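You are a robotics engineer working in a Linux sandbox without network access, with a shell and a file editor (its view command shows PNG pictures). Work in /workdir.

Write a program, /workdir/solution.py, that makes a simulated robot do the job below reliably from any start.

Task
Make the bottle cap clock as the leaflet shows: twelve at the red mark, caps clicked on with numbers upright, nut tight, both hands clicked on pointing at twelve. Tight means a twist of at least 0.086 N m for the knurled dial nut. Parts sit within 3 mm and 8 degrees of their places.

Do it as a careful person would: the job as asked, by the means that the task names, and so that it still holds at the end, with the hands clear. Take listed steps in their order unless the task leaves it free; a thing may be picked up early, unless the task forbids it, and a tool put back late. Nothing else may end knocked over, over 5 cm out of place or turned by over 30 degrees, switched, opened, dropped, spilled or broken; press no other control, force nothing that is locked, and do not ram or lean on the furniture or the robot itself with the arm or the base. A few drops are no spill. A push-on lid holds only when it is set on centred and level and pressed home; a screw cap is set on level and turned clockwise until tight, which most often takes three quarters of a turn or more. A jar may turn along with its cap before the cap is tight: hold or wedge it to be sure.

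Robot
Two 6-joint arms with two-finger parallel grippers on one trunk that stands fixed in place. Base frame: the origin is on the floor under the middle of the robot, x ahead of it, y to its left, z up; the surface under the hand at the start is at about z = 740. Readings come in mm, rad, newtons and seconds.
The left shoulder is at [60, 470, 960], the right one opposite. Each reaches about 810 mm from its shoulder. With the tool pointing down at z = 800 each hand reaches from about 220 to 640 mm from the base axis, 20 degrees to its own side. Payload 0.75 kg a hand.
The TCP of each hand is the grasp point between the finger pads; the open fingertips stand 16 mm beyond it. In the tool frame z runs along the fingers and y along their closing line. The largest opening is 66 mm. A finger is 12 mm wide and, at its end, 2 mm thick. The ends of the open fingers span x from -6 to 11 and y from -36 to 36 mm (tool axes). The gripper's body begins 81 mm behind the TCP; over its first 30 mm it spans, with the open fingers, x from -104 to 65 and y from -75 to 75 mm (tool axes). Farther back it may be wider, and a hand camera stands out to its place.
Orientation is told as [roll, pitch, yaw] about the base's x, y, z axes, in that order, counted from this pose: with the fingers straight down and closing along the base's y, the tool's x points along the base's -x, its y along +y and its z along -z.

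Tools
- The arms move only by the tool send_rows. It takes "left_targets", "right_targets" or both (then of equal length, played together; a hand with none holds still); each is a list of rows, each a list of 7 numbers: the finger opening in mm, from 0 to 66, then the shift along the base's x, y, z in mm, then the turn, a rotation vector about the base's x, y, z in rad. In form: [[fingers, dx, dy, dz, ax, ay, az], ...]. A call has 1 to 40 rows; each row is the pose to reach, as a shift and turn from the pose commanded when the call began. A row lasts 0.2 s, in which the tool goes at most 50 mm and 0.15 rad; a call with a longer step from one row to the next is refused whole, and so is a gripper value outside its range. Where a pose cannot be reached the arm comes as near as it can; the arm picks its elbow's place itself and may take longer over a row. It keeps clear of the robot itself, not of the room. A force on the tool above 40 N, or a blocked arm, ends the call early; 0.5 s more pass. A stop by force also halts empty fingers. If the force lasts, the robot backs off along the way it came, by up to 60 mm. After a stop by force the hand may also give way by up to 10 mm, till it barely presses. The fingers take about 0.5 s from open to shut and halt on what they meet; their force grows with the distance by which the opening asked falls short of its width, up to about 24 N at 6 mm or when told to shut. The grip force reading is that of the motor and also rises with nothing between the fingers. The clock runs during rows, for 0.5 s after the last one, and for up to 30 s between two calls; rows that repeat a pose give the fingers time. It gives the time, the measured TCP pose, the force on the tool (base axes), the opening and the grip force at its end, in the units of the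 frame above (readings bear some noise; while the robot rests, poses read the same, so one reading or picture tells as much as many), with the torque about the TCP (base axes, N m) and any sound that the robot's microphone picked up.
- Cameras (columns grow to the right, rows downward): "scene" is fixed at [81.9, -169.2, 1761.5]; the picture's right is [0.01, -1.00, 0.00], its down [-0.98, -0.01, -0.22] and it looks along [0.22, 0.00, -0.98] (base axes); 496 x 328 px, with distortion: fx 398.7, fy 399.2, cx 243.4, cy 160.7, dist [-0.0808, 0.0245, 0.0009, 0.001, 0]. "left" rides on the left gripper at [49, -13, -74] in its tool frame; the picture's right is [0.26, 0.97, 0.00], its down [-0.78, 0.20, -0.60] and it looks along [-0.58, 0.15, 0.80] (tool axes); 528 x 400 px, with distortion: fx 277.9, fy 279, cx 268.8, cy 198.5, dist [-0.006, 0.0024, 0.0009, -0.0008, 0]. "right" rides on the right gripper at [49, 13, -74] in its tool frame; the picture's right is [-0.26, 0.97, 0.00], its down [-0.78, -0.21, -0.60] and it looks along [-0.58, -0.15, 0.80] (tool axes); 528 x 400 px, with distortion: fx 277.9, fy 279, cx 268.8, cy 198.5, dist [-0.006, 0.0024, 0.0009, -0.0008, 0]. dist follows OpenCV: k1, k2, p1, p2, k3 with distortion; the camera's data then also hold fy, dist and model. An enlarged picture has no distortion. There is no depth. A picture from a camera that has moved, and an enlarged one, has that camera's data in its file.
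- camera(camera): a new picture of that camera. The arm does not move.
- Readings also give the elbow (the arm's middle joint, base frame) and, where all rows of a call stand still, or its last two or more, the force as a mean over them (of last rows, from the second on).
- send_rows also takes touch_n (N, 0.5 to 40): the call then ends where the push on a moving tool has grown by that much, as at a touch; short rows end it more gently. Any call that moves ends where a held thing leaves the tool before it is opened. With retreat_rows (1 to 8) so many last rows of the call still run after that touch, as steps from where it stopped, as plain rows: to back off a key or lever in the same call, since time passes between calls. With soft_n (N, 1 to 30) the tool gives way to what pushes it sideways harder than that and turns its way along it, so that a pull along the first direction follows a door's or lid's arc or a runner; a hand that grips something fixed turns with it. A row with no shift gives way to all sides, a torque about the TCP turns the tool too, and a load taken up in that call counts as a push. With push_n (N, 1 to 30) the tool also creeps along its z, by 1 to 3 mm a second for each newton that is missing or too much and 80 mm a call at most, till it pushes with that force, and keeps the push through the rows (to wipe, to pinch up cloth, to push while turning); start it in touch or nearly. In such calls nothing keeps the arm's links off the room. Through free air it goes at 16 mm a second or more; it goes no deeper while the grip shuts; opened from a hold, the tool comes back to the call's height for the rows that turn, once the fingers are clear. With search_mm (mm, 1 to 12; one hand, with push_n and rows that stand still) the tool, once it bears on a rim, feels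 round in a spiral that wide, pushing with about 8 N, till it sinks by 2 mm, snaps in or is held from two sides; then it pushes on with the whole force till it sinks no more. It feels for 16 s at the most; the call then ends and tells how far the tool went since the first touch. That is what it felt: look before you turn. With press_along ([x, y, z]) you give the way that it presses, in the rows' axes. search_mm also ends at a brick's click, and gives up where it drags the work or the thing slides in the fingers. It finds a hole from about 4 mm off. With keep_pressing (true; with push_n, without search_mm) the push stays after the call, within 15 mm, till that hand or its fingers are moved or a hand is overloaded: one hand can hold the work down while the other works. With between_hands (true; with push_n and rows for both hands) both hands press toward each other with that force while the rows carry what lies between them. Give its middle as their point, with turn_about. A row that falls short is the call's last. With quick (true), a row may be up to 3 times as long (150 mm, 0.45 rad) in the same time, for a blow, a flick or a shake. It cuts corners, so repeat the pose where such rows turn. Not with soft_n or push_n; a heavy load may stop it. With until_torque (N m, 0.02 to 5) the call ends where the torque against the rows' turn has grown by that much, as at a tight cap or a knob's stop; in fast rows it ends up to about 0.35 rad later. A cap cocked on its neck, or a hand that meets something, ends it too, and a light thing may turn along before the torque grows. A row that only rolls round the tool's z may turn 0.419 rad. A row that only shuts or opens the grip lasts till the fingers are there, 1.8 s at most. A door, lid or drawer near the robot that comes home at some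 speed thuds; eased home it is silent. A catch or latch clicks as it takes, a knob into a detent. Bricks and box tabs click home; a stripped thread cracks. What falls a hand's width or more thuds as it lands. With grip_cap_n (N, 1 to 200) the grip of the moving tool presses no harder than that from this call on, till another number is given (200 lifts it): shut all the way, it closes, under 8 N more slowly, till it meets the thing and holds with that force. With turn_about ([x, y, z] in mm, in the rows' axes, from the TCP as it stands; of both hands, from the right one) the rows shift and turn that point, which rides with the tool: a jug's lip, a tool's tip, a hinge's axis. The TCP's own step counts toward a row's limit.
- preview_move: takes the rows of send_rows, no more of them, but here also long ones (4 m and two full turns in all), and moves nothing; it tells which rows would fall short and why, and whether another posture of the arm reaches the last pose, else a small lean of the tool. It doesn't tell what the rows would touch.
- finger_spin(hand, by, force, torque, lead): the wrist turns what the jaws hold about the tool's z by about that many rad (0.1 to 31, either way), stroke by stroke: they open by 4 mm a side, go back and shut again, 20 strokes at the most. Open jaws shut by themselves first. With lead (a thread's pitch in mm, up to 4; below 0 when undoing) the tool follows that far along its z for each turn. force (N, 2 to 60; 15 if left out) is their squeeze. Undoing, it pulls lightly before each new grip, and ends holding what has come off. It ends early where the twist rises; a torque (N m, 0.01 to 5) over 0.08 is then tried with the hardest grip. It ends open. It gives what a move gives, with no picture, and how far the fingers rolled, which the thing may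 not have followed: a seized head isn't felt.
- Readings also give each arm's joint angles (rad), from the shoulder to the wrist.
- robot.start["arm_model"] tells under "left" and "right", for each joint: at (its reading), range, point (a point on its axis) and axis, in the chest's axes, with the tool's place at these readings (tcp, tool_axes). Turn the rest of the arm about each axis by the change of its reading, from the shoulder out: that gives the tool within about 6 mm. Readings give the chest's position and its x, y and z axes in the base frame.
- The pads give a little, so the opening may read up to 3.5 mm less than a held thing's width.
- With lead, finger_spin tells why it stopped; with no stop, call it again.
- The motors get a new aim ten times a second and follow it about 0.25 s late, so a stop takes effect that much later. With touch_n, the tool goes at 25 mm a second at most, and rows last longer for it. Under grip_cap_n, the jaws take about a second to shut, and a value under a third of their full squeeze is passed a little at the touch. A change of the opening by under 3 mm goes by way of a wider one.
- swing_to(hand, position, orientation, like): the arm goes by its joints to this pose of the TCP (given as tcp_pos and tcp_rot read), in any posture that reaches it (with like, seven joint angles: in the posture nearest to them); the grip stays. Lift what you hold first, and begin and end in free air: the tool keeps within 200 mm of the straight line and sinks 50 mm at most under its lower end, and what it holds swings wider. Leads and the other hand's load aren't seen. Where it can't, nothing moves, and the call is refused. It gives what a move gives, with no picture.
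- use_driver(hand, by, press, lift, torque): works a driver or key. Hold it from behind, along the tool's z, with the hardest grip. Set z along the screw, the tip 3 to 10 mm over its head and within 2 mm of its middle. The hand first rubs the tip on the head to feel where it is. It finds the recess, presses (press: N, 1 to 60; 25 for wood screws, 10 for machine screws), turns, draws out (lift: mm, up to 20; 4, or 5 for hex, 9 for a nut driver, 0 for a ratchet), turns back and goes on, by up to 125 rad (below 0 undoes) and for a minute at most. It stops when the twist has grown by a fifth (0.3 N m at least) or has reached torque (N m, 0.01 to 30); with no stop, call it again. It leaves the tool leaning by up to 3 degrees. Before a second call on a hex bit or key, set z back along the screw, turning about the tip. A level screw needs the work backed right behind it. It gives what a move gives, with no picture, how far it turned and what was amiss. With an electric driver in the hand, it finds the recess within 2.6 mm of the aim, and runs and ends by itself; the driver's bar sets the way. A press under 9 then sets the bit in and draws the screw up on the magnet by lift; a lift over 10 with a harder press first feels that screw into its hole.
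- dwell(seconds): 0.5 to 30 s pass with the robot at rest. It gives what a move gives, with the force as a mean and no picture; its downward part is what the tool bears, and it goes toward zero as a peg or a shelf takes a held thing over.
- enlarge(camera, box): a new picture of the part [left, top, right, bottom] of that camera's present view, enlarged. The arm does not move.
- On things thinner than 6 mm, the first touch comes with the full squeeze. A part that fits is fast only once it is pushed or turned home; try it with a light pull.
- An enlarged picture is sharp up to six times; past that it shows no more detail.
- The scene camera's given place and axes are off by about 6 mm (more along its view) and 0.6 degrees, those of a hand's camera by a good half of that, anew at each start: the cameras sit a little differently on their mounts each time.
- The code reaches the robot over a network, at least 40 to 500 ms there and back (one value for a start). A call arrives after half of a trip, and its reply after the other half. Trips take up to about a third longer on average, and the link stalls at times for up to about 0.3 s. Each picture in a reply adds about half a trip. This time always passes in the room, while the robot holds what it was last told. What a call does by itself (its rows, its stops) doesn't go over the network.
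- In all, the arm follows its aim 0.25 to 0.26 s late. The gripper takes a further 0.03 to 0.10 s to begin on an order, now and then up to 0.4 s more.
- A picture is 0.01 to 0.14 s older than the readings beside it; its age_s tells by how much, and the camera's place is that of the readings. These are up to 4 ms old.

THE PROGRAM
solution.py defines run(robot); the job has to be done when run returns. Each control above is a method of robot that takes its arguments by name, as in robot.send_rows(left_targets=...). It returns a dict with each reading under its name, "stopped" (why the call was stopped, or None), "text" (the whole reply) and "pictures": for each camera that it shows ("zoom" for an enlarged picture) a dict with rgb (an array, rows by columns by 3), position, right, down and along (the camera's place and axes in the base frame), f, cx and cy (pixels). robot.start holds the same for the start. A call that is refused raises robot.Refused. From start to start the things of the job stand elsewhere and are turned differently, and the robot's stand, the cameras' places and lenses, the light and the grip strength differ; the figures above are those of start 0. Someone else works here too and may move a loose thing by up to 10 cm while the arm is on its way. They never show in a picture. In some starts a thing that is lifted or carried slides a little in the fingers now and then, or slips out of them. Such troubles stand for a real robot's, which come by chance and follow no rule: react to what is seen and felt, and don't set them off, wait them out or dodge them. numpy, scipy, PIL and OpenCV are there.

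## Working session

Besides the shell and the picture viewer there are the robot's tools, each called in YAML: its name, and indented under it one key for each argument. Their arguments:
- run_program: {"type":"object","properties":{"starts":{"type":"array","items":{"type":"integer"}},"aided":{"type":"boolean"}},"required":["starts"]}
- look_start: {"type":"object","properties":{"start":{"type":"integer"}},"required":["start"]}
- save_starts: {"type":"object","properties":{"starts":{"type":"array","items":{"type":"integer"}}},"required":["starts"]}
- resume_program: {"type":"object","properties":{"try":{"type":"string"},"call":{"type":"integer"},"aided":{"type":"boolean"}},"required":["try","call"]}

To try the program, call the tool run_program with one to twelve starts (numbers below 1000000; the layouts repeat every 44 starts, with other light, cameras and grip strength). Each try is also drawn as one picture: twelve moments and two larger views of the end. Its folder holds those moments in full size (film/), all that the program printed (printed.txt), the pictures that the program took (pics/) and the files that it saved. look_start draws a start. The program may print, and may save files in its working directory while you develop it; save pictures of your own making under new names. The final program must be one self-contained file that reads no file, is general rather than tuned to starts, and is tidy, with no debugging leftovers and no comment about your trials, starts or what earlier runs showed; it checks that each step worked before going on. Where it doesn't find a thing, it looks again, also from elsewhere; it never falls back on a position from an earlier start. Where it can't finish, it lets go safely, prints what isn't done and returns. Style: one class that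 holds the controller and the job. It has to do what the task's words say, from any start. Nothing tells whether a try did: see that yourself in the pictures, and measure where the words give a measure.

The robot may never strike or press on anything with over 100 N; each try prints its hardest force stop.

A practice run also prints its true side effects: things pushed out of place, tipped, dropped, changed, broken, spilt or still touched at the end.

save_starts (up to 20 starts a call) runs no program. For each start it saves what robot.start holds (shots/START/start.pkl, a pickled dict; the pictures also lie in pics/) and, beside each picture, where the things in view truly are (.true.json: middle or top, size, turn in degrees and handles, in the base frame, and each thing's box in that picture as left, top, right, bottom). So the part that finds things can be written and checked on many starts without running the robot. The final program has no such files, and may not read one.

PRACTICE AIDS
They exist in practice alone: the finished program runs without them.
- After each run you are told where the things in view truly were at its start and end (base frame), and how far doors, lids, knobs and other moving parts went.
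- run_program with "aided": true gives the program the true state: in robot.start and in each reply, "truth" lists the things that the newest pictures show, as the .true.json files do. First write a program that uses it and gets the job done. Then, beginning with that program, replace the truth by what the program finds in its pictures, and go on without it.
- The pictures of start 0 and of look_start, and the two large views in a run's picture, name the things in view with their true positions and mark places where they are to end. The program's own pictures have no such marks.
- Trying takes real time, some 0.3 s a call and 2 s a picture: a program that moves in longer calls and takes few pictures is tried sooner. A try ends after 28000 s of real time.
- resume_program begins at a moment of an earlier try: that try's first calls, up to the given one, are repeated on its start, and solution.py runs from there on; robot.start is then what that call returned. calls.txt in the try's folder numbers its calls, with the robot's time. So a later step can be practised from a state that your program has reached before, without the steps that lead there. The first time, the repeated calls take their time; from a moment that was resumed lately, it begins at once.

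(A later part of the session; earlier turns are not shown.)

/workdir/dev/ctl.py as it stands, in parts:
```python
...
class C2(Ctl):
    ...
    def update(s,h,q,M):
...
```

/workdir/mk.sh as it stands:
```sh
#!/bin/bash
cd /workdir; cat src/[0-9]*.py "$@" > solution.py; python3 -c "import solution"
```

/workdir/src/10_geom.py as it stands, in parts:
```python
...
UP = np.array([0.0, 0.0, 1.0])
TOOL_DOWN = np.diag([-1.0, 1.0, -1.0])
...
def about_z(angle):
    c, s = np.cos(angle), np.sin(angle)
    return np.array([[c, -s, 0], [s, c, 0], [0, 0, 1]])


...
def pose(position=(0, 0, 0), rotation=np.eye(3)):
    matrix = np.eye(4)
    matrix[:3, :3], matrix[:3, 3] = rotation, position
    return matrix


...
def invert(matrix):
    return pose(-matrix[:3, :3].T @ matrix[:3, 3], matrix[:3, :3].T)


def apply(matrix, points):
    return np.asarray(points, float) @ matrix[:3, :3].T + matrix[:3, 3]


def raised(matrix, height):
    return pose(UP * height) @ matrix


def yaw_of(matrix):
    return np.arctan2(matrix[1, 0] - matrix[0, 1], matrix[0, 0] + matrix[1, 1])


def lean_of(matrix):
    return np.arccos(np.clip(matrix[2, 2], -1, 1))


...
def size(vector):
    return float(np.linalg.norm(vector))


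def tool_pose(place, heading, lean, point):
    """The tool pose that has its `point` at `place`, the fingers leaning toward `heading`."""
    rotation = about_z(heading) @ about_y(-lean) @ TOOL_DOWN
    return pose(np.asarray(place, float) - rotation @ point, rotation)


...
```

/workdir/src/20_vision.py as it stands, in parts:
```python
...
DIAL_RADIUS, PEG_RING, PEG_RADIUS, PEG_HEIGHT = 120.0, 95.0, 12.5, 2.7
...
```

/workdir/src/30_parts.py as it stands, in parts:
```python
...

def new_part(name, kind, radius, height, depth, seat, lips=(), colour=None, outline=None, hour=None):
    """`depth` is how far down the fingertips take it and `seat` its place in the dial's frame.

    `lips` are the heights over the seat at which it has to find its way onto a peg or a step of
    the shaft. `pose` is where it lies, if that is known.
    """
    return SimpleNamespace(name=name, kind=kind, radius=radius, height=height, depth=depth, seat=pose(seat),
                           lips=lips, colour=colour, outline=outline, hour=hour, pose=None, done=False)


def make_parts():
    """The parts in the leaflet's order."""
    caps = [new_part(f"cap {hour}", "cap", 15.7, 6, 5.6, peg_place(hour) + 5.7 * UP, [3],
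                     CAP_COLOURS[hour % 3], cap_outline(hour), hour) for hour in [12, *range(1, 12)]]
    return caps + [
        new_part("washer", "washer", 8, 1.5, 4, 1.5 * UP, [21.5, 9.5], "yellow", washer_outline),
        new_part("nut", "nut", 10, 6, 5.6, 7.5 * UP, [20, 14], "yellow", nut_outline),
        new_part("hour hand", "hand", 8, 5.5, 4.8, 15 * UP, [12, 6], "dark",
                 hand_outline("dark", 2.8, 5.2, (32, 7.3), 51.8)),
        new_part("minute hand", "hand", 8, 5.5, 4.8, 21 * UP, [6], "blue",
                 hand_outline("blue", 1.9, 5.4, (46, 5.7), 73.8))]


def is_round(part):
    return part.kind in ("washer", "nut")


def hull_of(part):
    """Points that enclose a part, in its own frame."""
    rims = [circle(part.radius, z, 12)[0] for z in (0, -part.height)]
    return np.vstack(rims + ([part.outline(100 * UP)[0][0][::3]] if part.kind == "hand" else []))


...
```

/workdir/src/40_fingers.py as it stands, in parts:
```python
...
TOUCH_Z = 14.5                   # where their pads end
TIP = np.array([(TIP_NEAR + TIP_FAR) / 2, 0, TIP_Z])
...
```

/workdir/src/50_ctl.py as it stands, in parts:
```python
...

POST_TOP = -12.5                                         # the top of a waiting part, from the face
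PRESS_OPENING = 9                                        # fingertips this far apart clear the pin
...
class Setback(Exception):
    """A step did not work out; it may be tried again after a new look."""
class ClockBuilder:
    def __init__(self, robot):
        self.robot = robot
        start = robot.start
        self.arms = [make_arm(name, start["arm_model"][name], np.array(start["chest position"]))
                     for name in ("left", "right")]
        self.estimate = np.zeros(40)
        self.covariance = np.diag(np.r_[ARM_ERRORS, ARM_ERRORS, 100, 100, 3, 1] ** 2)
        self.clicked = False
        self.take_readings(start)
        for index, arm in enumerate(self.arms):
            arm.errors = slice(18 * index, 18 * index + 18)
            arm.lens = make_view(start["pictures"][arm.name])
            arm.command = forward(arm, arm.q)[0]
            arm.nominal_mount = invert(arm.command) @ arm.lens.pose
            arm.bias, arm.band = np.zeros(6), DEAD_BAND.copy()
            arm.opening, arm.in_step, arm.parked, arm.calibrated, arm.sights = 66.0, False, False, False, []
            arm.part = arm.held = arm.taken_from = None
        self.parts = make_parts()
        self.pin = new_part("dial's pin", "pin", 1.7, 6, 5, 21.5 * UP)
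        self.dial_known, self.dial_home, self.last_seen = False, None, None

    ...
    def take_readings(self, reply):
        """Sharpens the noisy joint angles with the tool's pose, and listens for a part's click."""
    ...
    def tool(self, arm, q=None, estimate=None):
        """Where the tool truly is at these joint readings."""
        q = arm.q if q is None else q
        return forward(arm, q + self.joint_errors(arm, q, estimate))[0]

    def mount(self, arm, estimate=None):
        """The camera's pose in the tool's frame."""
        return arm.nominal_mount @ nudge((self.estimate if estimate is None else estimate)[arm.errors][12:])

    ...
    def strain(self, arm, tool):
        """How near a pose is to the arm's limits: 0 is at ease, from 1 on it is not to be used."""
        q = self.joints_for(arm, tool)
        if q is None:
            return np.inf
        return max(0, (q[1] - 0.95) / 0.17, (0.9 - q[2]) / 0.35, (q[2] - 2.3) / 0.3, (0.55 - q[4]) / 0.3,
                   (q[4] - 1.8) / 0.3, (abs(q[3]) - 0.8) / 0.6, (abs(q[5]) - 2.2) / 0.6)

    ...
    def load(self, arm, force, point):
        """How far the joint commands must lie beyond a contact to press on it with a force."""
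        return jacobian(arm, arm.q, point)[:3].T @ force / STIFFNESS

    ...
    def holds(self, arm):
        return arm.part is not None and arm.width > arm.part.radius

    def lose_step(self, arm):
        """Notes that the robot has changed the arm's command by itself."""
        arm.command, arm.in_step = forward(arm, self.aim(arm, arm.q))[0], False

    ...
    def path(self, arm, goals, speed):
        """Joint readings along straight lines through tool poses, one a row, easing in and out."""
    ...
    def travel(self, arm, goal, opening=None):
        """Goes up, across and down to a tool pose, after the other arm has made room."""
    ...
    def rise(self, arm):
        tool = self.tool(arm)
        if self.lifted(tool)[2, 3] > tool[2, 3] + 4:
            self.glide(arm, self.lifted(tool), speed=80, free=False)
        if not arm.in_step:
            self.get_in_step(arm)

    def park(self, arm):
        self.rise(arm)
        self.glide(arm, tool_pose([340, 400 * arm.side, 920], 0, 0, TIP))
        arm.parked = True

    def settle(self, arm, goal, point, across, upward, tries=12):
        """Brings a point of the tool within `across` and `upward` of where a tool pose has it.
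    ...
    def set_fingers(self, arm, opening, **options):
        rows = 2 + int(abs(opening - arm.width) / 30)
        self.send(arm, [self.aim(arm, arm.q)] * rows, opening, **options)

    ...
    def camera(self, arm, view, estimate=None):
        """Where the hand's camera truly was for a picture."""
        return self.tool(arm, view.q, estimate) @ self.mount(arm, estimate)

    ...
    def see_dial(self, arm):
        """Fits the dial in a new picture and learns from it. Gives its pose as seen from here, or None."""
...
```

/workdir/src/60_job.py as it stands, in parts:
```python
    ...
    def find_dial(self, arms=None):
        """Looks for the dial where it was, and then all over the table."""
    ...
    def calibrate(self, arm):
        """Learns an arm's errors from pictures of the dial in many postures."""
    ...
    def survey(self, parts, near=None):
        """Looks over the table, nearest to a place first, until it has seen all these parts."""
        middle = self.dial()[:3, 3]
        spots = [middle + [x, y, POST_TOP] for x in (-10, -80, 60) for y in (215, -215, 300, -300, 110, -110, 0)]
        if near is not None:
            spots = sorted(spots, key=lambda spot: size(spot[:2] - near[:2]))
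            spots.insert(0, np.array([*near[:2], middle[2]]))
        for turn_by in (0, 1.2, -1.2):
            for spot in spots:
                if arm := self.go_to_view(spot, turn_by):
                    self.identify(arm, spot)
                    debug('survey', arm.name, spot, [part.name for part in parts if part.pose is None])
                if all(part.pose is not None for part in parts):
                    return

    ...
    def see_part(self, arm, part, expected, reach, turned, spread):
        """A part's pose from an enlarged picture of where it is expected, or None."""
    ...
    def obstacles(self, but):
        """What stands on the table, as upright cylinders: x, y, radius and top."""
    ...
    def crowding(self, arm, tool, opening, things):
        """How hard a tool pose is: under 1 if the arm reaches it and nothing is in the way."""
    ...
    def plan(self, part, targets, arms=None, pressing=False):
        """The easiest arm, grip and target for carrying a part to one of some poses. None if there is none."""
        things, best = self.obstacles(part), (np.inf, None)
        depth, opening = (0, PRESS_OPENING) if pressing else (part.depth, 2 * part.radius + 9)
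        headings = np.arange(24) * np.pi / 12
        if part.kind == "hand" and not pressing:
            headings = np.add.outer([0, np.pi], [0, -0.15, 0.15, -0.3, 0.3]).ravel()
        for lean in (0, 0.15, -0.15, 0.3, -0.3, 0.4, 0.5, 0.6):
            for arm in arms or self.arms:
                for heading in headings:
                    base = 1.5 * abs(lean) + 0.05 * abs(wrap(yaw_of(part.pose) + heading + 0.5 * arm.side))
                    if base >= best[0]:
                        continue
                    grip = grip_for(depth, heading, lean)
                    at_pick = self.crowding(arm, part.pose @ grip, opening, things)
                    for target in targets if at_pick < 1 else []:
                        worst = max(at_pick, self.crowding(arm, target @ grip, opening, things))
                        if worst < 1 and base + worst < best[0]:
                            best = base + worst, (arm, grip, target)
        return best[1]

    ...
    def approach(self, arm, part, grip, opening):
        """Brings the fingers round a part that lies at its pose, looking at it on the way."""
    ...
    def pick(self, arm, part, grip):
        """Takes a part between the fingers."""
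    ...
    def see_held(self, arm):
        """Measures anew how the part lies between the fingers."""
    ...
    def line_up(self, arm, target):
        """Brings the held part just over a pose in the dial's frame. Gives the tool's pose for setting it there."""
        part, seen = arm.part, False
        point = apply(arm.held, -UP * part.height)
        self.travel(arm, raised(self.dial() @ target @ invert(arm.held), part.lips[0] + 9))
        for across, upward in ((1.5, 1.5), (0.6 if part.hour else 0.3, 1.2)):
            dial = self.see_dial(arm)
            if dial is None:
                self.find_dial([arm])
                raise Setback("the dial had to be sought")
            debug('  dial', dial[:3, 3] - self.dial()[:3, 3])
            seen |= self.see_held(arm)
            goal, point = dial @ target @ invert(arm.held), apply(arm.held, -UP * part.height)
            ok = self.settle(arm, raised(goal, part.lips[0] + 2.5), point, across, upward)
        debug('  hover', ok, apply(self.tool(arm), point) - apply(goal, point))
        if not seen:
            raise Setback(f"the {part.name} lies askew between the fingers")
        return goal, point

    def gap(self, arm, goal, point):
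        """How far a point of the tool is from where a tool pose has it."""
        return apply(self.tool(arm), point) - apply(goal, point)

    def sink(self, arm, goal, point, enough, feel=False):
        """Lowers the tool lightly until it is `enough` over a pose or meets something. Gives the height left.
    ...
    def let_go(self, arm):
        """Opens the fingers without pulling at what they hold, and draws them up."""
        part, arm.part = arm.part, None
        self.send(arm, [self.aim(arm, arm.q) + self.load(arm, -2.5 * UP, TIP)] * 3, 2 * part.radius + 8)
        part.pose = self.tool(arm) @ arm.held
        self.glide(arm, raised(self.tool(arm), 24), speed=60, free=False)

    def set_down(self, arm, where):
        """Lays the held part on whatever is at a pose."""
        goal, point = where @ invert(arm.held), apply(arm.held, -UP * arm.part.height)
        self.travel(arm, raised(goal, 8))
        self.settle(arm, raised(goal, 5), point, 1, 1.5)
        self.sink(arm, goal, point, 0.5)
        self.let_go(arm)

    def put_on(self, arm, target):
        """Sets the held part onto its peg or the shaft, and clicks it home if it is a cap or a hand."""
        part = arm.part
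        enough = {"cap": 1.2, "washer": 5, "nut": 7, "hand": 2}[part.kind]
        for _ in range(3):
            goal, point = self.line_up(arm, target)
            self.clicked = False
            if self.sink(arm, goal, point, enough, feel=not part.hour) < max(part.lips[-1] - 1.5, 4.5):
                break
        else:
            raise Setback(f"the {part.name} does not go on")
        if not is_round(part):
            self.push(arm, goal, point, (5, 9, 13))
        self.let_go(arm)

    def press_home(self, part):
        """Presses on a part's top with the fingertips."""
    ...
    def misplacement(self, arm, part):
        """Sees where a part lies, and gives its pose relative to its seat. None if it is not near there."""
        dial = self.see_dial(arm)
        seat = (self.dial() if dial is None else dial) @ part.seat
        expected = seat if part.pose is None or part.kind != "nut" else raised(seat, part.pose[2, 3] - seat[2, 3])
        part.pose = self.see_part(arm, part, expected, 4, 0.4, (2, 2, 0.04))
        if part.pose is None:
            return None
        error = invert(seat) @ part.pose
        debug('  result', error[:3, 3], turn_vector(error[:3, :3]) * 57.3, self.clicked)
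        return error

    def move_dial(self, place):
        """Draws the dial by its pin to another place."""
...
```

```bash
cd /workdir && python3 - <<'E'
def sub(f,a,b,n=1):
    s=open(f).read(); assert s.count(a)>=1,(f,a); open(f,'w').write(s.replace(a,b))
J='src/60_job.py'
sub(J,'''        part, seen = arm.part, False
        point = apply(arm.held, -UP * part.height)
        self.travel(arm, raised(self.dial() @ target @ invert(arm.held), part.lips[0] + 9))
        for across, upward in ((1.5, 1.5), (0.6 if part.hour else 0.3, 1.2)):
            dial = self.see_dial(arm)
            if dial is None:
                self.find_dial([arm])
                raise Setback("the dial had to be sought")
            debug('  dial', dial[:3, 3] - self.dial()[:3, 3])
            seen |= self.see_held(arm)
            goal, point = dial @ target @ invert(arm.held), apply(arm.held, -UP * part.height)
            ok = self.settle(arm, raised(goal, part.lips[0] + 2.5), point, across, upward)
        debug('  hover', ok, apply(self.tool(arm), point) - apply(goal, point))
        if not seen:
            raise Setback(f"the {part.name} lies askew between the fingers")
        return goal, point
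''','''        part = arm.part
        for _ in range(4):
            goal, seen = self.dial() @ target @ invert(arm.held), False
            if self.crowding(arm, goal, 2 * part.radius + 7, self.obstacles(part)) > 1.3:
                raise Setback(f"the {part.name} cannot be brought to its place with this grip")
            self.travel(arm, raised(goal, part.lips[0] + 9))
            for across, upward in ((1.5, 1.5), (0.6 if part.hour else 0.3, 1.2)):
                dial = self.see_dial(arm)
                if dial is None or size(self.gap(arm, dial @ target @ invert(arm.held), TIP)[:2]) > 10:
                    self.find_dial([arm])
                    break
                debug('  dial', dial[:3, 3] - self.dial()[:3, 3])
                seen |= self.see_held(arm)
                goal, point = dial @ target @ invert(arm.held), apply(arm.held, -UP * part.height)
                ok = self.settle(arm, raised(goal, part.lips[0] + 2.5), point, across, upward)
            else:
                debug('  hover', ok, self.gap(arm, goal, point))
                if not seen:
                    raise Setback(f"the {part.name} lies askew between the fingers")
                return goal, point
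        raise Setback("the dial cannot be made out from close by")
''')
E
cat > src/70_steps.py <<'E'
    # ---- the job

    def bring_dial(self, parts):
        """Draws the dial to where the arms reach it well for these parts, if that is worth it."""
        dial, loose = self.dial(), [part for part in self.parts if not part.done and part.pose is not None]
        shoulders = np.array([arm.shoulder[:2] for arm in self.arms])

        def trouble(middle):
            excess = []
            for part in parts:
                reaches = np.linalg.norm(middle + (dial[:3, :3] @ part.seat[:3, 3])[:2] - shoulders, axis=1)
                if part.hour or part.pose is None:
                    excess.append(reaches.min() - EASY_REACH)
                else:
                    excess.append(reaches[np.linalg.norm(part.pose[:2, 3] - shoulders, axis=1).argmin()] - EASY_REACH)
                if part.kind == "nut":
                    excess.append(3 * (reaches.min() - UPRIGHT_REACH))
            return size(np.maximum(excess, 0)) + 0.1 * size(middle - dial[:2, 3])

        def is_free(middle):
            way = np.linspace(dial[:2, 3], middle, 5)[1:]
            return (size(middle - self.dial_home) <= DIAL_LEEWAY and self.mat_near <= middle[0] <= dial[0, 3] + 1
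                    and all(np.linalg.norm(way - part.pose[:2, 3], axis=1).min()
                            > min(DIAL_RADIUS + part.radius + 14, size(dial[:2, 3] - part.pose[:2, 3])) for part in loose))

        shifts = np.arange(-100, 101, 5)
        places = filter(is_free, (dial[:2, 3] + [x, y] for x in shifts for y in shifts))
        best = min(places, key=trouble, default=dial[:2, 3])
        debug('bring', dial[:2, 3], best, trouble(dial[:2, 3]), trouble(best))
        if trouble(best) < trouble(dial[:2, 3]) - 15:
            self.move_dial(best)

    def carry(self, part):
        """Carries a part onto its seat, or onto the dial's face for the other arm. Gives the arm if it is on its seat."""
        yaws = np.arange(12) * np.pi / 6 if is_round(part) else [0]
        plan = self.plan(part, [self.dial() @ part.seat @ pose(rotation=about_z(yaw)) for yaw in yaws])
        if plan:
            arm, grip, target = plan
            debug('plan', part.name, arm.name, lean_of(grip @ pose(rotation=TOOL_DOWN)), np.degrees(yaw_of(part.pose @ grip @ pose(rotation=TOOL_DOWN))))
            target = invert(self.dial()) @ target
            self.pick(arm, part, grip)
            self.put_on(arm, target)
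            return arm
        dial = self.dial()
        place = dial[:3, 3] + [-42, 0, part.height]
        for turns in ([0], [-0.4, 0.4], [-0.8, 0.8], [-1.3, 1.3]) if part.hour else []:
            if plan := self.plan(part, [pose(place, about_z(yaw_of(dial) + turn_by)) for turn_by in turns]):
                arm, grip, target = plan
                debug('hand over', part.name, arm.name, lean_of(grip @ pose(rotation=TOOL_DOWN)), turns)
                self.pick(arm, part, grip)
                self.find_dial([arm])
                self.set_down(arm, self.dial() @ invert(dial) @ target)
                return None
        self.bring_dial([part])
        raise Setback(f"no arm can carry the {part.name} to its place")

    def advance(self, part):
        """Takes the next steps with a part. True once it is seen to be fast in its place."""
        if part.pose is None:
            self.survey([part], self.last_seen)
        if part.pose is None:
            raise Setback(f"the {part.name} is nowhere to be seen")
        self.clicked, error = False, invert(self.dial() @ part.seat) @ part.pose
        if not is_near_seat(part, error):
            arm = self.carry(part)
            if arm is None:
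                return False
            error = self.misplacement(arm, part)
            if not is_near_seat(part, error):
                return False
        if part.kind == "nut":
            error = self.misplacement(self.tighten(part), part)
        elif not (is_round(part) or self.clicked and is_seated(part, error)):
            error = self.misplacement(self.press_home(part), part)
        return is_seated(part, error)

    def recover(self):
        """Empties the hands and lifts them after a setback."""
        for arm in self.arms:
            if self.holds(arm):
                try:
                    self.set_down(arm, arm.taken_from)
                except Setback:
                    pass
            if arm.part:
                self.last_seen, arm.part = apply(self.tool(arm), TIP), None
            if not arm.parked:
                self.set_fingers(arm, max(arm.width + 9, 30))
                self.rise(arm)

    def assemble(self, part):
        """Gets one part onto the clock, starting afresh from what is seen after each setback."""
        reason = None
        for _ in range(9):
            try:
                if reason:
                    self.recover()
                reason = None
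                if self.advance(part):
                    part.done = True
                    return
            except Setback as setback:
                reason = setback
                debug('SETBACK', setback)
        raise Setback(f"the {part.name} did not get into its place" + (f": {reason}" if reason else ""))

E
python3 - <<'E'
def sub(f,a,b,n=1):
    s=open(f).read(); assert s.count(a)>=1,(f,a); open(f,'w').write(s.replace(a,b))
sub('/workdir/src/30_parts.py','''def hull_of(part):''','''def is_near_seat(part, error):
    """Whether a part with this pose relative to its seat only needs to be pressed or screwed home."""
    return (error is not None and size(error[:2, 3]) < 3 and error[2, 3] < (3 if part.kind == "washer" else 11)
            and (is_round(part) or abs(yaw_of(error)) < 0.11))


def is_seated(part, error):
    return is_near_seat(part, error) and size(error[:2, 3]) < 2.2 and error[2, 3] < 1.6 and lean_of(error) < 0.09


def hull_of(part):''')
sub('/workdir/src/50_ctl.py','''POST_TOP =''','''EASY_REACH, UPRIGHT_REACH = 645, 575                     # from a shoulder, leaning a little or not at all
DIAL_LEEWAY = 75                                         # how far the dial may be drawn from its place
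POST_TOP =''')
sub('/workdir/src/60_job.py','''        part.pose = self.see_part(arm, part, expected, 4, 0.4, (2, 2, 0.04))
        if part.pose is None:
            return None''','''        part.pose = self.see_part(arm, part, expected, 4, 0.4, (2, 2, 0.04))
        if part.pose is None:
            self.last_seen = seat[:3, 3]
            return None''')
E
cat > dev/dbg.py <<'E'

import pickle, time as _time, os
np.set_printoptions(precision=2,suppress=True,linewidth=200)
LOG=[]; SPY=None; OUT=open('trace.txt','w',buffering=1)
def say(*a,loud=False):
    print(*a,file=OUT)
    if loud: print(*a)
def debug(tag,*a,view=None,arm=None,part=None,fit=None,**kw):
    if tag is not None: say(f'{SPY.t:.0f}s #{SPY.n}',tag,*[round(float(x),2) if isinstance(x,float) else x for x in a],loud=tag in('SETBACK','END'))
    if view is not None:
        c=SPY.c; pic=dict(SPY.pic); pic['rgb']=cv2.imencode('.png',pic['rgb'])[1]
        LOG.append(dict(tag=tag or ('part' if part else 'survey'),n=SPY.n,pic=pic,C=c.camera(arm,view),mount=c.mount(arm),D=c.dial(),width=arm.width,arm=arm.name,name=part and part.name,F=fit and fit.frame,counts=fit and fit.counts,**kw))
class Spy:
    def __init__(s,rb): s.rb=rb; s.start=rb.start; s.Refused=rb.Refused; s.n=0; s.pic=None; s.t=0; s.truth=None; s.replies=[]; s.c=None
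    def __getattr__(s,name):
        def call(**kw):
            r=getattr(s.rb,name)(**kw); s.n+=1; s.t=r.get('time',s.t)
            if r.get('pictures'): s.pic=list(r['pictures'].values())[0]
            if r.get('truth'): s.truth=r['truth']
            s.replies.append((name,{k:v for k,v in kw.items()},{k:v for k,v in r.items() if k not in('pictures','truth')}))
            ex=[l for l in r['text'].split('\n') if not l.startswith(('left_','right_','chest','time','taken')) and 'joints allow' not in l and 'of its own' not in l]
            if (ex or r['stopped']): say(f'  [{s.n}] {name}',ex)
            return r
        return call
def snapshot(c):
    d={k:v for k,v in c.__dict__.items() if k not in('robot','reply')}; outs=[p.outline for p in c.parts]
    for p in c.parts: p.outline=None
    pickle.dump(d,open(f'state_{SPY.n}.pkl','wb'))
    for p,o in zip(c.parts,outs): p.outline=o
def restore(rb,run,n):
    c=ClockBuilder.__new__(ClockBuilder); c.__dict__.update(pickle.load(open(f'/workdir/runs/{run}/state_{n}.pkl','rb'))); c.robot=rb; rb.n=n
    for p,f in zip(c.parts,make_parts()):
        for k,v in f.__dict__.items():
            if k not in('pose','done'): setattr(p,k,v)
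    return c
_assemble=ClockBuilder.assemble
def _asm(c,part):
    snapshot(c); debug('=====',part.name); _assemble(c,part)
ClockBuilder.assemble=_asm
RESUME=None
def run(robot):
    global SPY
    SPY=rb=Spy(robot); rb.c=c=restore(rb,*RESUME) if RESUME else ClockBuilder(rb)
    try: body(c,rb)
    finally: pickle.dump(LOG,open('log.pkl','wb')); pickle.dump(rb.replies,open('replies.pkl','wb'))
E
cat > dev/e7.py <<'E'
def tighten(c,nut):
    snapshot(c); debug('tighten')
    best=min(((c.strain(a,nut.pose@(g:=tool_pose(-UP*nut.depth,-.7*a.side-yaw_of(nut.pose),0,np.array([.3,0,TOUCH_Z])))),a.name,a,g) for a in c.arms),key=lambda e:e[0])
    _,_,a,g=best; debug('arm',a.name,best[0])
    c.approach(a,nut,g,28)
    for k in range(3):
        z=c.tool(a)[:3,3]
        r=c.take_readings(c.robot.finger_spin(hand=a.name,by=31,lead=1.25,torque=0.12,force=24)); c.lose_step(a)
        debug('spun',c.tool(a)[:3,3]-z,a.width,r[a.name+'_torque'])
        W=c.see_part(a,nut,nut.pose@pose(-UP*2),4,0,(2,3,.04)); D=c.see_dial(a)
        if W is not None and D is not None: d=invert(D@nut.seat)@W; debug('nut at',d[:3,3],lean_of(d)*57.3,np.degrees(yaw_of(D))); nut.pose=W
    c.rise(a)
    return a
ClockBuilder.tighten=tighten
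def body(c,rb):
    L,R=c.arms
    for a in c.arms: c.park(a)
    for a in (R,L): c.calibrate(a)
    c.survey(c.parts); c.dial_home=c.dial()[:2,3]
    c.mat_near=min(p.pose[0,3] for p in c.parts if p.hour and p.pose is not None)+25
    say('; '.join(f'{p.name} {(p.pose[:3,3]-c.dial()[:3,3]).round()} {round(np.degrees(yaw_of(p.pose)))}' for p in c.parts if p.pose is not None))
    c.bring_dial(c.parts[12:])
    for p in c.parts[12:]:
        try:
            if p.kind=='nut':
                snapshot(c); a=c.carry(p); c.misplacement(a,p); c.misplacement(c.tighten(p),p); p.done=True
            else: c.assemble(p)
        except Setback as e: debug('END',e); break
    for a in c.arms: c.park(a)
E
./mk.sh dev/dbg.py dev/e7.py; rm -f trace.txt
```

```text
(no output)
```

run_program:
  starts: [16,32,2]

```text
start 16: the program ran to its end; ended at 219 s after 121 calls; force stops 0; side effects: none; picture: runs/014_start16/film.png
truly, at the start (base frame, mm): clock dial middle [375.0, -25.0, 773.0], turned -90.0 degrees; brass washer middle [355.0, 280.0, 758.0], turned 90.0 degrees; number one cap middle [370.0, -197.0, 760.0], turned -70.0 degrees; number two cap middle [440.0, 147.0, 760.0], turned -125.0 degrees; number three cap middle [370.0, -262.0, 760.0], turned -82.0 degrees; number four cap middle [300.0, 147.0, 760.0], turned -35.0 degrees; number five cap middle [440.0, 212.0, 760.0], turned -105.0 degrees; number six cap middle [440.0, -197.0, 760.0], turned -60.0 degrees; number seven cap middle [300.0, 212.0, 760.0], turned -150.0 degrees; number eight cap middle [440.0, -262.0, 760.0], turned -78.0 degrees; number nine cap middle [370.0, 147.0, 760.0], turned -115.0 degrees; number ten cap middle [300.0, -197.0, 760.0], turned -50.0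 degrees; number eleven cap middle [300.0, -262.0, 760.0], turned -98.0 degrees; number twelve cap middle [370.0, 212.0, 760.0], turned -135.0 degrees; knurled dial nut middle [425.0, 280.0, 758.0], turned 90.0 degrees; hour hand middle [326.0, -330.0, 760.0], turned -90.0 degrees
truly, at the end (base frame, mm): clock dial middle [375.0, -25.0, 773.0], turned -90.0 degrees; brass washer middle [355.0, 280.0, 758.0], turned 90.0 degrees; number one cap middle [370.0, -197.0, 760.0], turned -70.0 degrees; number two cap middle [440.0, 147.0, 760.0], turned -125.0 degrees; number three cap middle [370.0, -262.0, 760.0], turned -82.0 degrees; number four cap middle [300.0, 147.0, 760.0], turned -35.0 degrees; number five cap middle [440.0, 212.0, 760.0], turned -105.0 degrees; number six cap middle [440.0, -197.0, 760.0], turned -60.0 degrees; number seven cap middle [300.0, 212.0, 760.0], turned -150.0 degrees; number eight cap middle [440.0, -262.0, 760.0], turned -78.0 degrees; number nine cap middle [370.0, 147.0, 760.0], turned -115.0 degrees; number ten cap middle [300.0, -197.0, 760.0], turned -50.0 degrees; number eleven cap middle [300.0, -262.0, 760.0], turned -98.0 degrees; number twelve cap middle [370.0, 212.0, 760.0], turned -135.0 degrees; knurled dial nut middle [425.0, 280.0, 758.0], turned 90.0 degrees; hour hand middle [326.0, -330.0, 760.0], turned -90.0 degrees
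192s #111 SETBACK no arm can carry the washer to its place
197s #112 SETBACK no arm can carry the washer to its place
199s #113 SETBACK no arm can carry the washer to its place
202s #114 SETBACK no arm can carry the washer to its place
204s #115 SETBACK no arm can carry the washer to its place
206s #116 SETBACK no arm can carry the washer to its place
208s #117 SETBACK no arm can carry the washer to its place
211s #118 SETBACK no arm can carry the washer to its place
213s #119 SETBACK no arm can carry the washer to its place
213s #119 END the washer did not get into its place: no arm can carry the washer to its place

start 32: the program ran to its end; ended at 290 s after 153 calls; force stops 0; side effects: none; picture: runs/014_start32/film.png
truly, at the start (base frame, mm): clock dial middle [525.0, -25.0, 773.0], turned -90.0 degrees; brass washer middle [505.0, 280.0, 758.0], turned 90.0 degrees; number one cap middle [520.0, -197.0, 760.0], turned -70.0 degrees; number two cap middle [590.0, 147.0, 760.0], turned -125.0 degrees; number three cap middle [520.0, -262.0, 760.0], turned -82.0 degrees; number four cap middle [450.0, 147.0, 760.0], turned -35.0 degrees; number five cap middle [590.0, 212.0, 760.0], turned -105.0 degrees; number six cap middle [590.0, -197.0, 760.0], turned -60.0 degrees; number seven cap middle [450.0, 212.0, 760.0], turned -150.0 degrees; number eight cap middle [590.0, -262.0, 760.0], turned -78.0 degrees; number nine cap middle [520.0, 147.0, 760.0], turned -115.0 degrees; number ten cap middle [450.0, -197.0, 760.0], turned -50.0 degrees; number eleven cap middle [450.0, -262.0, 760.0], turned -98.0 degrees; number twelve cap middle [520.0, 212.0, 760.0], turned -135.0 degrees; knurled dial nut middle [575.0, 280.0, 758.0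], turned 90.0 degrees; hour hand middle [476.0, -330.0, 760.0], turned -90.0 degrees
truly, at the end (base frame, mm): clock dial middle [483.0, -20.0, 773.0], turned -90.0 degrees; brass washer middle [505.0, 280.0, 758.0], turned 90.0 degrees; number two cap middle [590.0, 147.0, 760.0], turned -125.0 degrees; number three cap middle [520.0, -262.0, 760.0], turned -82.0 degrees; number four cap middle [450.0, 147.0, 760.0], turned -35.0 degrees; number five cap middle [590.0, 212.0, 760.0], turned -105.0 degrees; number six cap middle [590.0, -197.0, 760.0], turned -60.0 degrees; number seven cap middle [450.0, 212.0, 760.0], turned -150.0 degrees; number eight cap middle [590.0, -262.0, 760.0], turned -78.0 degrees; number nine cap middle [520.0, 147.0, 760.0], turned -115.0 degrees; number ten cap middle [450.0, -197.0, 760.0], turned -50.0 degrees; number eleven cap middle [450.0, -262.0, 760.0], turned -98.0 degrees; number twelve cap middle [520.0, 212.0, 760.0], turned -135.0 degrees; knurled dial nut middle [575.0, 280.0, 758.0], turned 90.0 degrees; hour hand middle [476.0, -330.0, 760.0], turned -90.0 degrees; minute hand middle [582.0, -330.0, 760.0], turned -90.0 degrees
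270s #143 SETBACK no arm can carry the washer to its place
271s #144 SETBACK no arm can carry the washer to its place
273s #145 SETBACK no arm can carry the washer to its place
275s #146 SETBACK no arm can carry the washer to its place
277s #147 SETBACK no arm can carry the washer to its place
278s #148 SETBACK no arm can carry the washer to its place
280s #149 SETBACK no arm can carry the washer to its place
282s #150 SETBACK no arm can carry the washer to its place
284s #151 SETBACK no arm can carry the washer to its place
284s #151 END the washer did not get into its place: no arm can carry the washer to its place

start 2: the program ran to its end; ended at 241 s after 145 calls; force stops 0; side effects: none; picture: runs/014_start2/film.png
truly, at the start (base frame, mm): clock dial middle [459.0, -7.0, 773.0], turned -90.0 degrees; brass washer middle [439.0, 298.0, 758.0], turned 90.0 degrees; number one cap middle [454.0, -179.0, 760.0], turned -70.0 degrees; number two cap middle [524.0, 164.0, 760.0], turned -125.0 degrees; number three cap middle [454.0, -244.0, 760.0], turned -82.0 degrees; number four cap middle [384.0, 165.0, 760.0], turned -35.0 degrees; number five cap middle [524.0, 229.0, 760.0], turned -105.0 degrees; number six cap middle [524.0, -180.0, 760.0], turned -60.0 degrees; number seven cap middle [384.0, 230.0, 760.0], turned -150.0 degrees; number eight cap middle [524.0, -245.0, 760.0], turned -78.0 degrees; number nine cap middle [454.0, 165.0, 760.0], turned -115.0 degrees; number ten cap middle [384.0, -179.0, 760.0], turned -50.0 degrees; number eleven cap middle [384.0, -244.0, 760.0], turned -98.0 degrees; number twelve cap middle [454.0, 230.0, 760.0], turned -135.0 degrees; knurled dial nut middle [509.0, 297.0, 758.0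], turned 90.0 degrees; hour hand middle [410.0, -312.0, 760.0], turned -90.0 degrees
truly, at the end (base frame, mm): clock dial middle [425.0, -29.0, 773.0], turned -90.0 degrees; brass washer middle [439.0, 298.0, 758.0], turned 90.0 degrees; number one cap middle [454.0, -179.0, 760.0], turned -70.0 degrees; number two cap middle [524.0, 164.0, 760.0], turned -125.0 degrees; number three cap middle [454.0, -244.0, 760.0], turned -82.0 degrees; number four cap middle [384.0, 165.0, 760.0], turned -35.0 degrees; number five cap middle [524.0, 229.0, 760.0], turned -105.0 degrees; number seven cap middle [384.0, 230.0, 760.0], turned -150.0 degrees; number eight cap middle [524.0, -245.0, 760.0], turned -78.0 degrees; number nine cap middle [454.0, 165.0, 760.0], turned -115.0 degrees; number ten cap middle [384.0, -179.0, 760.0], turned -50.0 degrees; number eleven cap middle [384.0, -244.0, 760.0], turned -98.0 degrees; number twelve cap middle [454.0, 230.0, 760.0], turned -135.0 degrees; knurled dial nut middle [509.0, 297.0, 758.0], turned 90.0 degrees; hour hand middle [410.0, -312.0, 760.0], turned -90.0 degrees; minute hand middle [516.0, -313.0, 760.0], turned -90.0 degrees
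220s #135 SETBACK no arm can carry the washer to its place
222s #136 SETBACK no arm can carry the washer to its place
224s #137 SETBACK no arm can carry the washer to its place
226s #138 SETBACK no arm can carry the washer to its place
227s #139 SETBACK no arm can carry the washer to its place
229s #140 SETBACK no arm can carry the washer to its place
231s #141 SETBACK no arm can carry the washer to its place
233s #142 SETBACK no arm can carry the washer to its place
235s #143 SETBACK no arm can carry the washer to its place
235s #143 END the washer did not get into its place: no arm can carry the washer to its place
```

```bash
cd /workdir && for s in 16 32 2; do grep -v "SETBACK\|END" runs/014_start$s/trace.txt | head -16 | cut -c1-520; ls runs/014_start$s/*.pkl | tr '\n' ' '; echo; done
```

```text
12s #6 dial? [(0, 0), (0, 0), (0, 0), (0, 0), (0, 0)]
12s #6 dial moved [364.77 -18.86   6.76] -0.32 [(47, 47), (19, 20), (36, 36), (4, 4), (76, 77)]
58s #28 calibrated right 2 [0.9 0.5 0.7 0.4 0.3 0.2 0.2 0.6 0.6 0.3 0.2] [367.17 -23.84  -0.62   0.01]
66s #31 dial? [(5, 69), (0, 20), (13, 104), (0, 17), (8, 133)]
115s #53 calibrated left 2 [0.3 0.3 0.2 0.7 0.6 0.7 1.3 0.9 0.6 0.6 0.4] [371.41 -29.14   1.32   0.  ]
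118s #64 survey left [361.41 185.86 763.82] ['cap 1', 'cap 3', 'cap 6', 'cap 7', 'cap 8', 'cap 10', 'cap 11', 'hour hand', 'minute hand']
134s #78 survey right [ 361.41 -244.14  763.82] ['cap 7', 'cap 11', 'hour hand']
151s #83 survey left [361.41 270.86 763.82] ['cap 11', 'hour hand']
158s #89 survey right [ 361.41 -329.14  763.82] ['cap 11', 'hour hand']
166s #95 survey left [361.41  80.86 763.82] ['cap 11', 'hour hand']
174s #98 survey right [ 361.41 -139.14  763.82] ['cap 11', 'hour hand']
177s #103 survey right [361.41 -29.14 763.82] ['cap 11', 'hour hand']
186s #106 survey left [291.41 185.86 763.82] ['cap 11', 'hour hand']
192s #111 survey right [ 291.41 -244.14  763.82] []
cap 12 [ -4. 236.  -9.] -45; cap 1 [  -6. -171.  -12.] 20; cap 2 [ 66. 171. -10.] -35; cap 3 [  -6. -237.  -12.] 8; cap 4 [-75. 171. -10.] 55; cap 5 [ 67. 237. -11.] -15; cap 6 [  65. -171.  -13.] 30; cap 7 [-74. 236.  -9.] -60; cap 8 [  65. -237.  -13.] 12; cap 9 [ -4. 171. -10.] -25; cap 10 [ -76. -172.  -11.] 40; cap 11 [ -75. -237.  -13.] -8; washer [-20. 304. -13.] 0; nut [ 51. 305. -13.] 0; hour hand [ -65. -306.  -13.] 0; minute hand [  30. -307.  -15.] 0
192s #111 bring [371.41 -29.14] [371.41 -29.14] 0.0 0.0
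runs/014_start16/log.pkl runs/014_start16/replies.pkl runs/014_start16/state_111.pkl 
12s #6 dial? [(0, 0), (0, 0), (0, 0), (0, 0), (0, 0)]
12s #6 dial moved [529.57 -29.42  -3.6 ] -0.12 [(88, 99), (19, 20), (91, 91), (16, 16), (177, 177)]
60s #29 calibrated right 2 [0.4 0.2 1.2 0.8 0.3 0.7 0.7 0.9 0.7 1.  0.2] [525.21 -20.1    1.43   0.01]
120s #54 calibrated left 2 [0.4 0.5 0.5 0.8 0.4 0.7 0.6 0.9 1.2 0.5 0.7] [531.97 -27.59   2.35  -0.01]
123s #66 survey left [521.97 187.41 764.85] ['cap 1', 'cap 3', 'cap 4', 'cap 6', 'cap 7', 'cap 8', 'cap 10', 'cap 11', 'hour hand', 'minute hand']
143s #73 survey right [ 521.97 -242.59  764.85] ['cap 4', 'cap 7', 'cap 10', 'cap 11', 'hour hand', 'minute hand']
158s #80 survey left [521.97 272.41 764.85] ['cap 7', 'cap 10', 'cap 11', 'hour hand', 'minute hand']
171s #86 survey right [ 521.97 -327.59  764.85] ['cap 7', 'cap 10', 'cap 11', 'hour hand']
183s #91 survey left [521.97  82.41 764.85] ['cap 7', 'cap 10', 'cap 11', 'hour hand']
192s #96 survey right [ 521.97 -137.59  764.85] ['cap 7', 'cap 10', 'cap 11', 'hour hand']
196s #103 survey right [521.97 -27.59 764.85] ['cap 7', 'cap 10', 'cap 11', 'hour hand']
208s #107 survey left [451.97 187.41 764.85] ['cap 10', 'cap 11', 'hour hand']
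218s #113 survey right [ 451.97 -242.59  764.85] []
cap 12 [ -4. 237. -11.] -45; cap 1 [  -6. -171.  -11.] 20; cap 2 [ 67. 171. -12.] -35; cap 3 [  -7. -237.  -12.] 8; cap 4 [-73. 171. -11.] 54; cap 5 [ 68. 237. -13.] -15; cap 6 [  64. -172.  -11.] 30; cap 7 [-73. 237. -12.] -60; cap 8 [  64. -237.  -12.] 12; cap 9 [ -4. 172. -12.] -25; cap 10 [ -76. -171.  -12.] 40; cap 11 [ -77. -237.  -13.] -8; washer [-18. 305. -15.] 0; nut [ 53. 306. -15.] 0; hour hand [ -67. -305.  -12.] 0; minute hand [  28. -305.  -13.] 0
218s #113 bring [531.97 -27.59] [481.97 -47.59] 222.48 78.27
249s #130   dragged 2.7 [-47.28 -22.91  -0.2 ]
runs/014_start32/log.pkl runs/014_start32/replies.pkl runs/014_start32/state_134.pkl 
11s #6 dial? [(0, 0), (0, 0), (0, 0), (0, 0), (0, 0)]
11s #6 dial moved [460.9   -9.91  -2.66] 0.94 [(67, 88), (18, 20), (97, 97), (16, 16), (155, 167)]
56s #28 calibrated right 2 [0.5 0.5 0.9 0.3 0.2 0.7 0.4 0.7 0.2 0.7 0.4] [466.09 -11.42   2.87  -0.01]
64s #31 dial? [(14, 75), (4, 20), (12, 111), (3, 20), (8, 147)]
111s #53 calibrated left 2 [0.5 0.6 0.8 0.7 0.3 0.4 0.6 0.9 1.  0.9 0.5] [461.22  -7.55   3.49  -0.  ]
113s #65 survey left [451.22 207.45 765.99] ['cap 1', 'cap 3', 'cap 4', 'cap 6', 'cap 7', 'cap 8', 'cap 10', 'cap 11', 'hour hand', 'minute hand']
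129s #76 survey right [ 451.22 -222.55  765.99] ['cap 4', 'cap 7', 'cap 10', 'cap 11', 'hour hand']
144s #83 survey left [451.22 292.45 765.99] ['cap 7', 'cap 10', 'cap 11', 'hour hand']
152s #87 survey right [ 451.22 -307.55  765.99] ['cap 7', 'cap 10', 'cap 11', 'hour hand']
160s #91 survey left [451.22 102.45 765.99] ['cap 7', 'cap 10', 'cap 11', 'hour hand']
168s #96 survey right [ 451.22 -117.55  765.99] ['cap 7', 'cap 10', 'cap 11', 'hour hand']
172s #104 survey right [451.22  -7.55 765.99] ['cap 7', 'cap 10', 'cap 11', 'hour hand']
181s #108 survey left [381.22 207.45 765.99] ['cap 10', 'cap 11', 'hour hand']
188s #114 survey right [ 381.22 -222.55  765.99] []
cap 12 [ -5. 237. -11.] -45; cap 1 [  -5. -171.  -11.] 20; cap 2 [ 66. 171. -12.] -35; cap 3 [  -6. -237.  -11.] 8; cap 4 [-75. 171. -12.] 54; cap 5 [ 66. 237. -13.] -15; cap 6 [  65. -172.  -11.] 30; cap 7 [-75. 237. -12.] -60; cap 8 [  65. -237.  -12.] 12; cap 9 [ -5. 172. -12.] -25; cap 10 [ -75. -172.  -12.] 40; cap 11 [ -75. -237.  -12.] -8; washer [-20. 304. -14.] 0; nut [ 51. 306. -14.] 0; hour hand [ -66. -305.  -11.] 0; minute hand [  30. -306.  -13.] 0
188s #114 bring [461.22  -7.55] [426.22 -27.55] 111.92 4.03
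runs/014_start2/log.pkl runs/014_start2/replies.pkl runs/014_start2/state_135.pkl 
```

```bash
cd /workdir && python3 - <<'E'
def sub(f,a,b,n=1):
    s=open(f).read(); assert s.count(a)>=1,(f,a); open(f,'w').write(s.replace(a,b))
J='src/60_job.py'; P='src/30_parts.py'
sub(J,"spots = [middle + [x, y, POST_TOP] for x in (-10, -80, 60) for y in (215, -215, 300, -300, 110, -110, 0)]",
"spots = [middle + [x, y, POST_TOP] for xs in ((-5, -75), (60, -130))\n                 for y in (240, -230, -310, 320, 130, -130, 0) for x in xs]")
sub(J,"self.crowding(arm, target @ grip, opening, things)","self.crowding(arm, raised(target @ grip, part.lips[-1]), opening, things)")
sub(J,"self.crowding(arm, goal, 2 * part.radius + 7,","self.crowding(arm, raised(goal, part.lips[-1]), 2 * part.radius + 7,")
sub(J,'''        enough = {"cap": 1.2, "washer": 5, "nut": 7, "hand": 2}[part.kind]
''','')
sub(J,"if self.sink(arm, goal, point, enough, feel=not part.hour) < max(part.lips[-1] - 1.5, 4.5):","if self.sink(arm, goal, point, part.heights[-1], feel=not part.hour) < part.heights[1]:")
s=open(J).read().replace("part.lips[-1]","part.heights[-1]").replace("part.lips[0]","part.heights[0]"); open(J,'w').write(s)
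sub(P,'''seat, lips=(), colour''','''seat, heights, colour''')
sub(P,'''    `lips` are the heights over the seat at which it has to find its way onto a peg or a step of
    the shaft. `pose` is where it lies, if that is known.''','''    `heights` over the seat tell where it first meets its peg or the shaft, where it is surely on,
    and how far it is lowered before it is pressed or let go. `pose` is where it lies, if known.''')
sub(P,"lips=lips, colour=colour,","heights=heights, colour=colour,")
sub(P,"5.7 * UP, [3],","5.7 * UP, (3, 4.5, 1.2),")
sub(P,"[21.5, 9.5]","(21.5, 8, 5)"); sub(P,"[20, 14]","(20, 11, 7)"); sub(P,"[12, 6]","(12, 4.5, 2)"); sub(P,"21 * UP, [6]","21 * UP, (6, 4.5, 2)")
sub('src/50_ctl.py','1.7, 6, 5, 21.5 * UP)','1.7, 6, 5, 21.5 * UP, (0, 0, 0))')
sub('dev/dbg.py',"    return c\n_ass","    c.pin.heights=(0,0,0)\n    return c\n_ass")
sub('dev/e7.py','''    for a in c.arms: c.park(a)
    for a in (R,L): c.calibrate(a)
    c.survey(c.parts); c.dial_home=c.dial()[:2,3]
    c.mat_near=min(p.pose[0,3] for p in c.parts if p.hour and p.pose is not None)+25
    say('; '.join(f'{p.name} {(p.pose[:3,3]-c.dial()[:3,3]).round()} {round(np.degrees(yaw_of(p.pose)))}' for p in c.parts if p.pose is not None))
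    c.bring_dial(c.parts[12:])
''','')
E
cat > res.sh <<'E'
#!/bin/bash
# res.sh RUN CALL extras...
cd /workdir; r=$1; n=$2; shift 2; echo "RESUME=('$r',$n)" > /tmp/res.py; ./mk.sh dev/dbg.py "$@" /tmp/res.py; rm -f trace.txt
E
chmod +x res.sh; ./res.sh 014_start2 135 dev/e7.py; cat > dev/t5.py <<'E'
import sys; sys.path.insert(0,'/workdir')
import solution as S, numpy as np
class RB: n=0
for run,n in (('014_start2',135),('014_start16',111),('014_start32',134)):
    c=S.restore(RB,run,n); print(run,c.dial()[:3,3])
    for p in c.parts:
        pl=c.plan(p,[c.dial()@p.seat@S.pose(rotation=S.about_z(y)) for y in (np.arange(12)*np.pi/6 if S.is_round(p) else [0])])
        print(p.name,pl and (pl[0].name[0],round(S.lean_of(pl[1]@S.pose(rotation=S.TOOL_DOWN)),2)),end='; ')
    print()
E
python3 dev/t5.py; rm -f trace.txt
```

```text
014_start2 [426.94 -29.28 778.56]
cap 12 ('l', np.float64(0.6)); cap 1 ('r', np.float64(0.15)); cap 2 None; cap 3 ('r', np.float64(0.0)); cap 4 ('l', np.float64(0.5)); cap 5 ('l', np.float64(0.3)); cap 6 ('r', np.float64(0.0)); cap 7 ('l', np.float64(0.0)); cap 8 ('r', np.float64(0.3)); cap 9 ('l', np.float64(0.0)); cap 10 ('r', np.float64(0.5)); cap 11 ('r', np.float64(0.5)); washer ('l', np.float64(0.3)); nut ('l', np.float64(0.3)); hour hand ('r', np.float64(0.15)); minute hand ('r', np.float64(0.15)); 
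014_start16 [371.41 -29.14 776.32]
cap 12 ('l', np.float64(0.5)); cap 1 ('r', np.float64(0.0)); cap 2 ('l', np.float64(0.6)); cap 3 ('r', np.float64(0.0)); cap 4 ('l', np.float64(0.4)); cap 5 ('l', np.float64(0.15)); cap 6 ('r', np.float64(0.0)); cap 7 ('l', np.float64(0.0)); cap 8 ('r', np.float64(0.15)); cap 9 ('l', np.float64(0.0)); cap 10 ('r', np.float64(0.4)); cap 11 ('r', np.float64(0.3)); washer ('l', np.float64(0.15)); nut ('l', np.float64(0.15)); hour hand ('r', np.float64(0.0)); minute hand ('r', np.float64(0.0)); 
014_start32 [484.5  -50.71 777.47]
cap 12 None; cap 1 ('r', np.float64(0.4)); cap 2 None; cap 3 ('r', np.float64(0.0)); cap 4 None; cap 5 ('l', np.float64(0.6)); cap 6 ('r', np.float64(0.3)); cap 7 ('l', np.float64(0.15)); cap 8 ('r', np.float64(0.4)); cap 9 ('l', np.float64(0.3)); cap 10 ('r', np.float64(0.6)); cap 11 None; washer ('l', np.float64(0.6)); nut ('l', np.float64(0.6)); hour hand ('r', np.float64(0.15)); minute hand ('r', np.float64(0.3)); 
```

resume_program:
  try: "014_start2"
  call: 135

```text
start 2: the program ran to its end; ended at 802 s after 335 calls; force stops 0; side effects: none; picture: runs/015_start2/film.png
truly, at the start (base frame, mm): clock dial middle [459.0, -7.0, 773.0], turned -90.0 degrees; brass washer middle [439.0, 298.0, 758.0], turned 90.0 degrees; number one cap middle [454.0, -179.0, 760.0], turned -70.0 degrees; number two cap middle [524.0, 164.0, 760.0], turned -125.0 degrees; number three cap middle [454.0, -244.0, 760.0], turned -82.0 degrees; number four cap middle [384.0, 165.0, 760.0], turned -35.0 degrees; number five cap middle [524.0, 229.0, 760.0], turned -105.0 degrees; number six cap middle [524.0, -180.0, 760.0], turned -60.0 degrees; number seven cap middle [384.0, 230.0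, 760.0], turned -150.0 degrees; number eight cap middle [524.0, -245.0, 760.0], turned -78.0 degrees; number nine cap middle [454.0, 165.0, 760.0], turned -115.0 degrees; number ten cap middle [384.0, -179.0, 760.0], turned -50.0 degrees; number eleven cap middle [384.0, -244.0, 760.0], turned -98.0 degrees; number twelve cap middle [454.0, 230.0, 760.0], turned -135.0 degrees; knurled dial nut middle [509.0, 297.0, 758.0], turned 90.0 degrees; hour hand middle [410.0, -312.0, 760.0], turned -90.0 degrees
truly, at the end (base frame, mm): clock dial middle [417.0, -51.0, 773.0], turned -99.0 degrees; brass washer middle [417.0, -50.0, 776.0], turned 5.0 degrees; number one cap middle [454.0, -179.0, 760.0], turned -70.0 degrees; number three cap middle [454.0, -244.0, 760.0], turned -82.0 degrees; number four cap middle [384.0, 165.0, 760.0], turned -35.0 degrees; number six cap middle [524.0, -179.0, 760.0], turned -60.0 degrees; number seven cap middle [384.0, 230.0, 760.0], turned -150.0 degrees; number eight cap middle [524.0, -244.0, 760.0], turned -78.0 degrees; number ten cap middle [384.0, -179.0, 760.0], turned -50.0 degrees; number eleven cap middle [384.0, -244.0, 760.0], turned -98.0 degrees; knurled dial nut middle [417.0, -51.0, 783.0], turned 140.0 degrees; hour hand middle [432.0, -55.0, 788.0], turned -103.0 degrees; minute hand middle [516.0, -312.0, 760.0], turned -90.0 degrees; teal t-shirt middle [659.0, -528.0, 776.0], its own corners (two of the hem, then the upper outer ends) [[655.0, -449.0, 745.0], [663.0, -521.0, 745.0], [561.0, -577.0, 745.0], [736.0, -473.0, 745.0]], the middle of its top edge [636.0, -612.0, 749.0], 20% lying open; shirt basket middle [650.0, -525.0, 765.0], turned -180.0 degrees; clock project board middle [439.0, -7.0,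 751.0], turned -90.0 degrees
797s #468 END the hour hand did not get into its place
```

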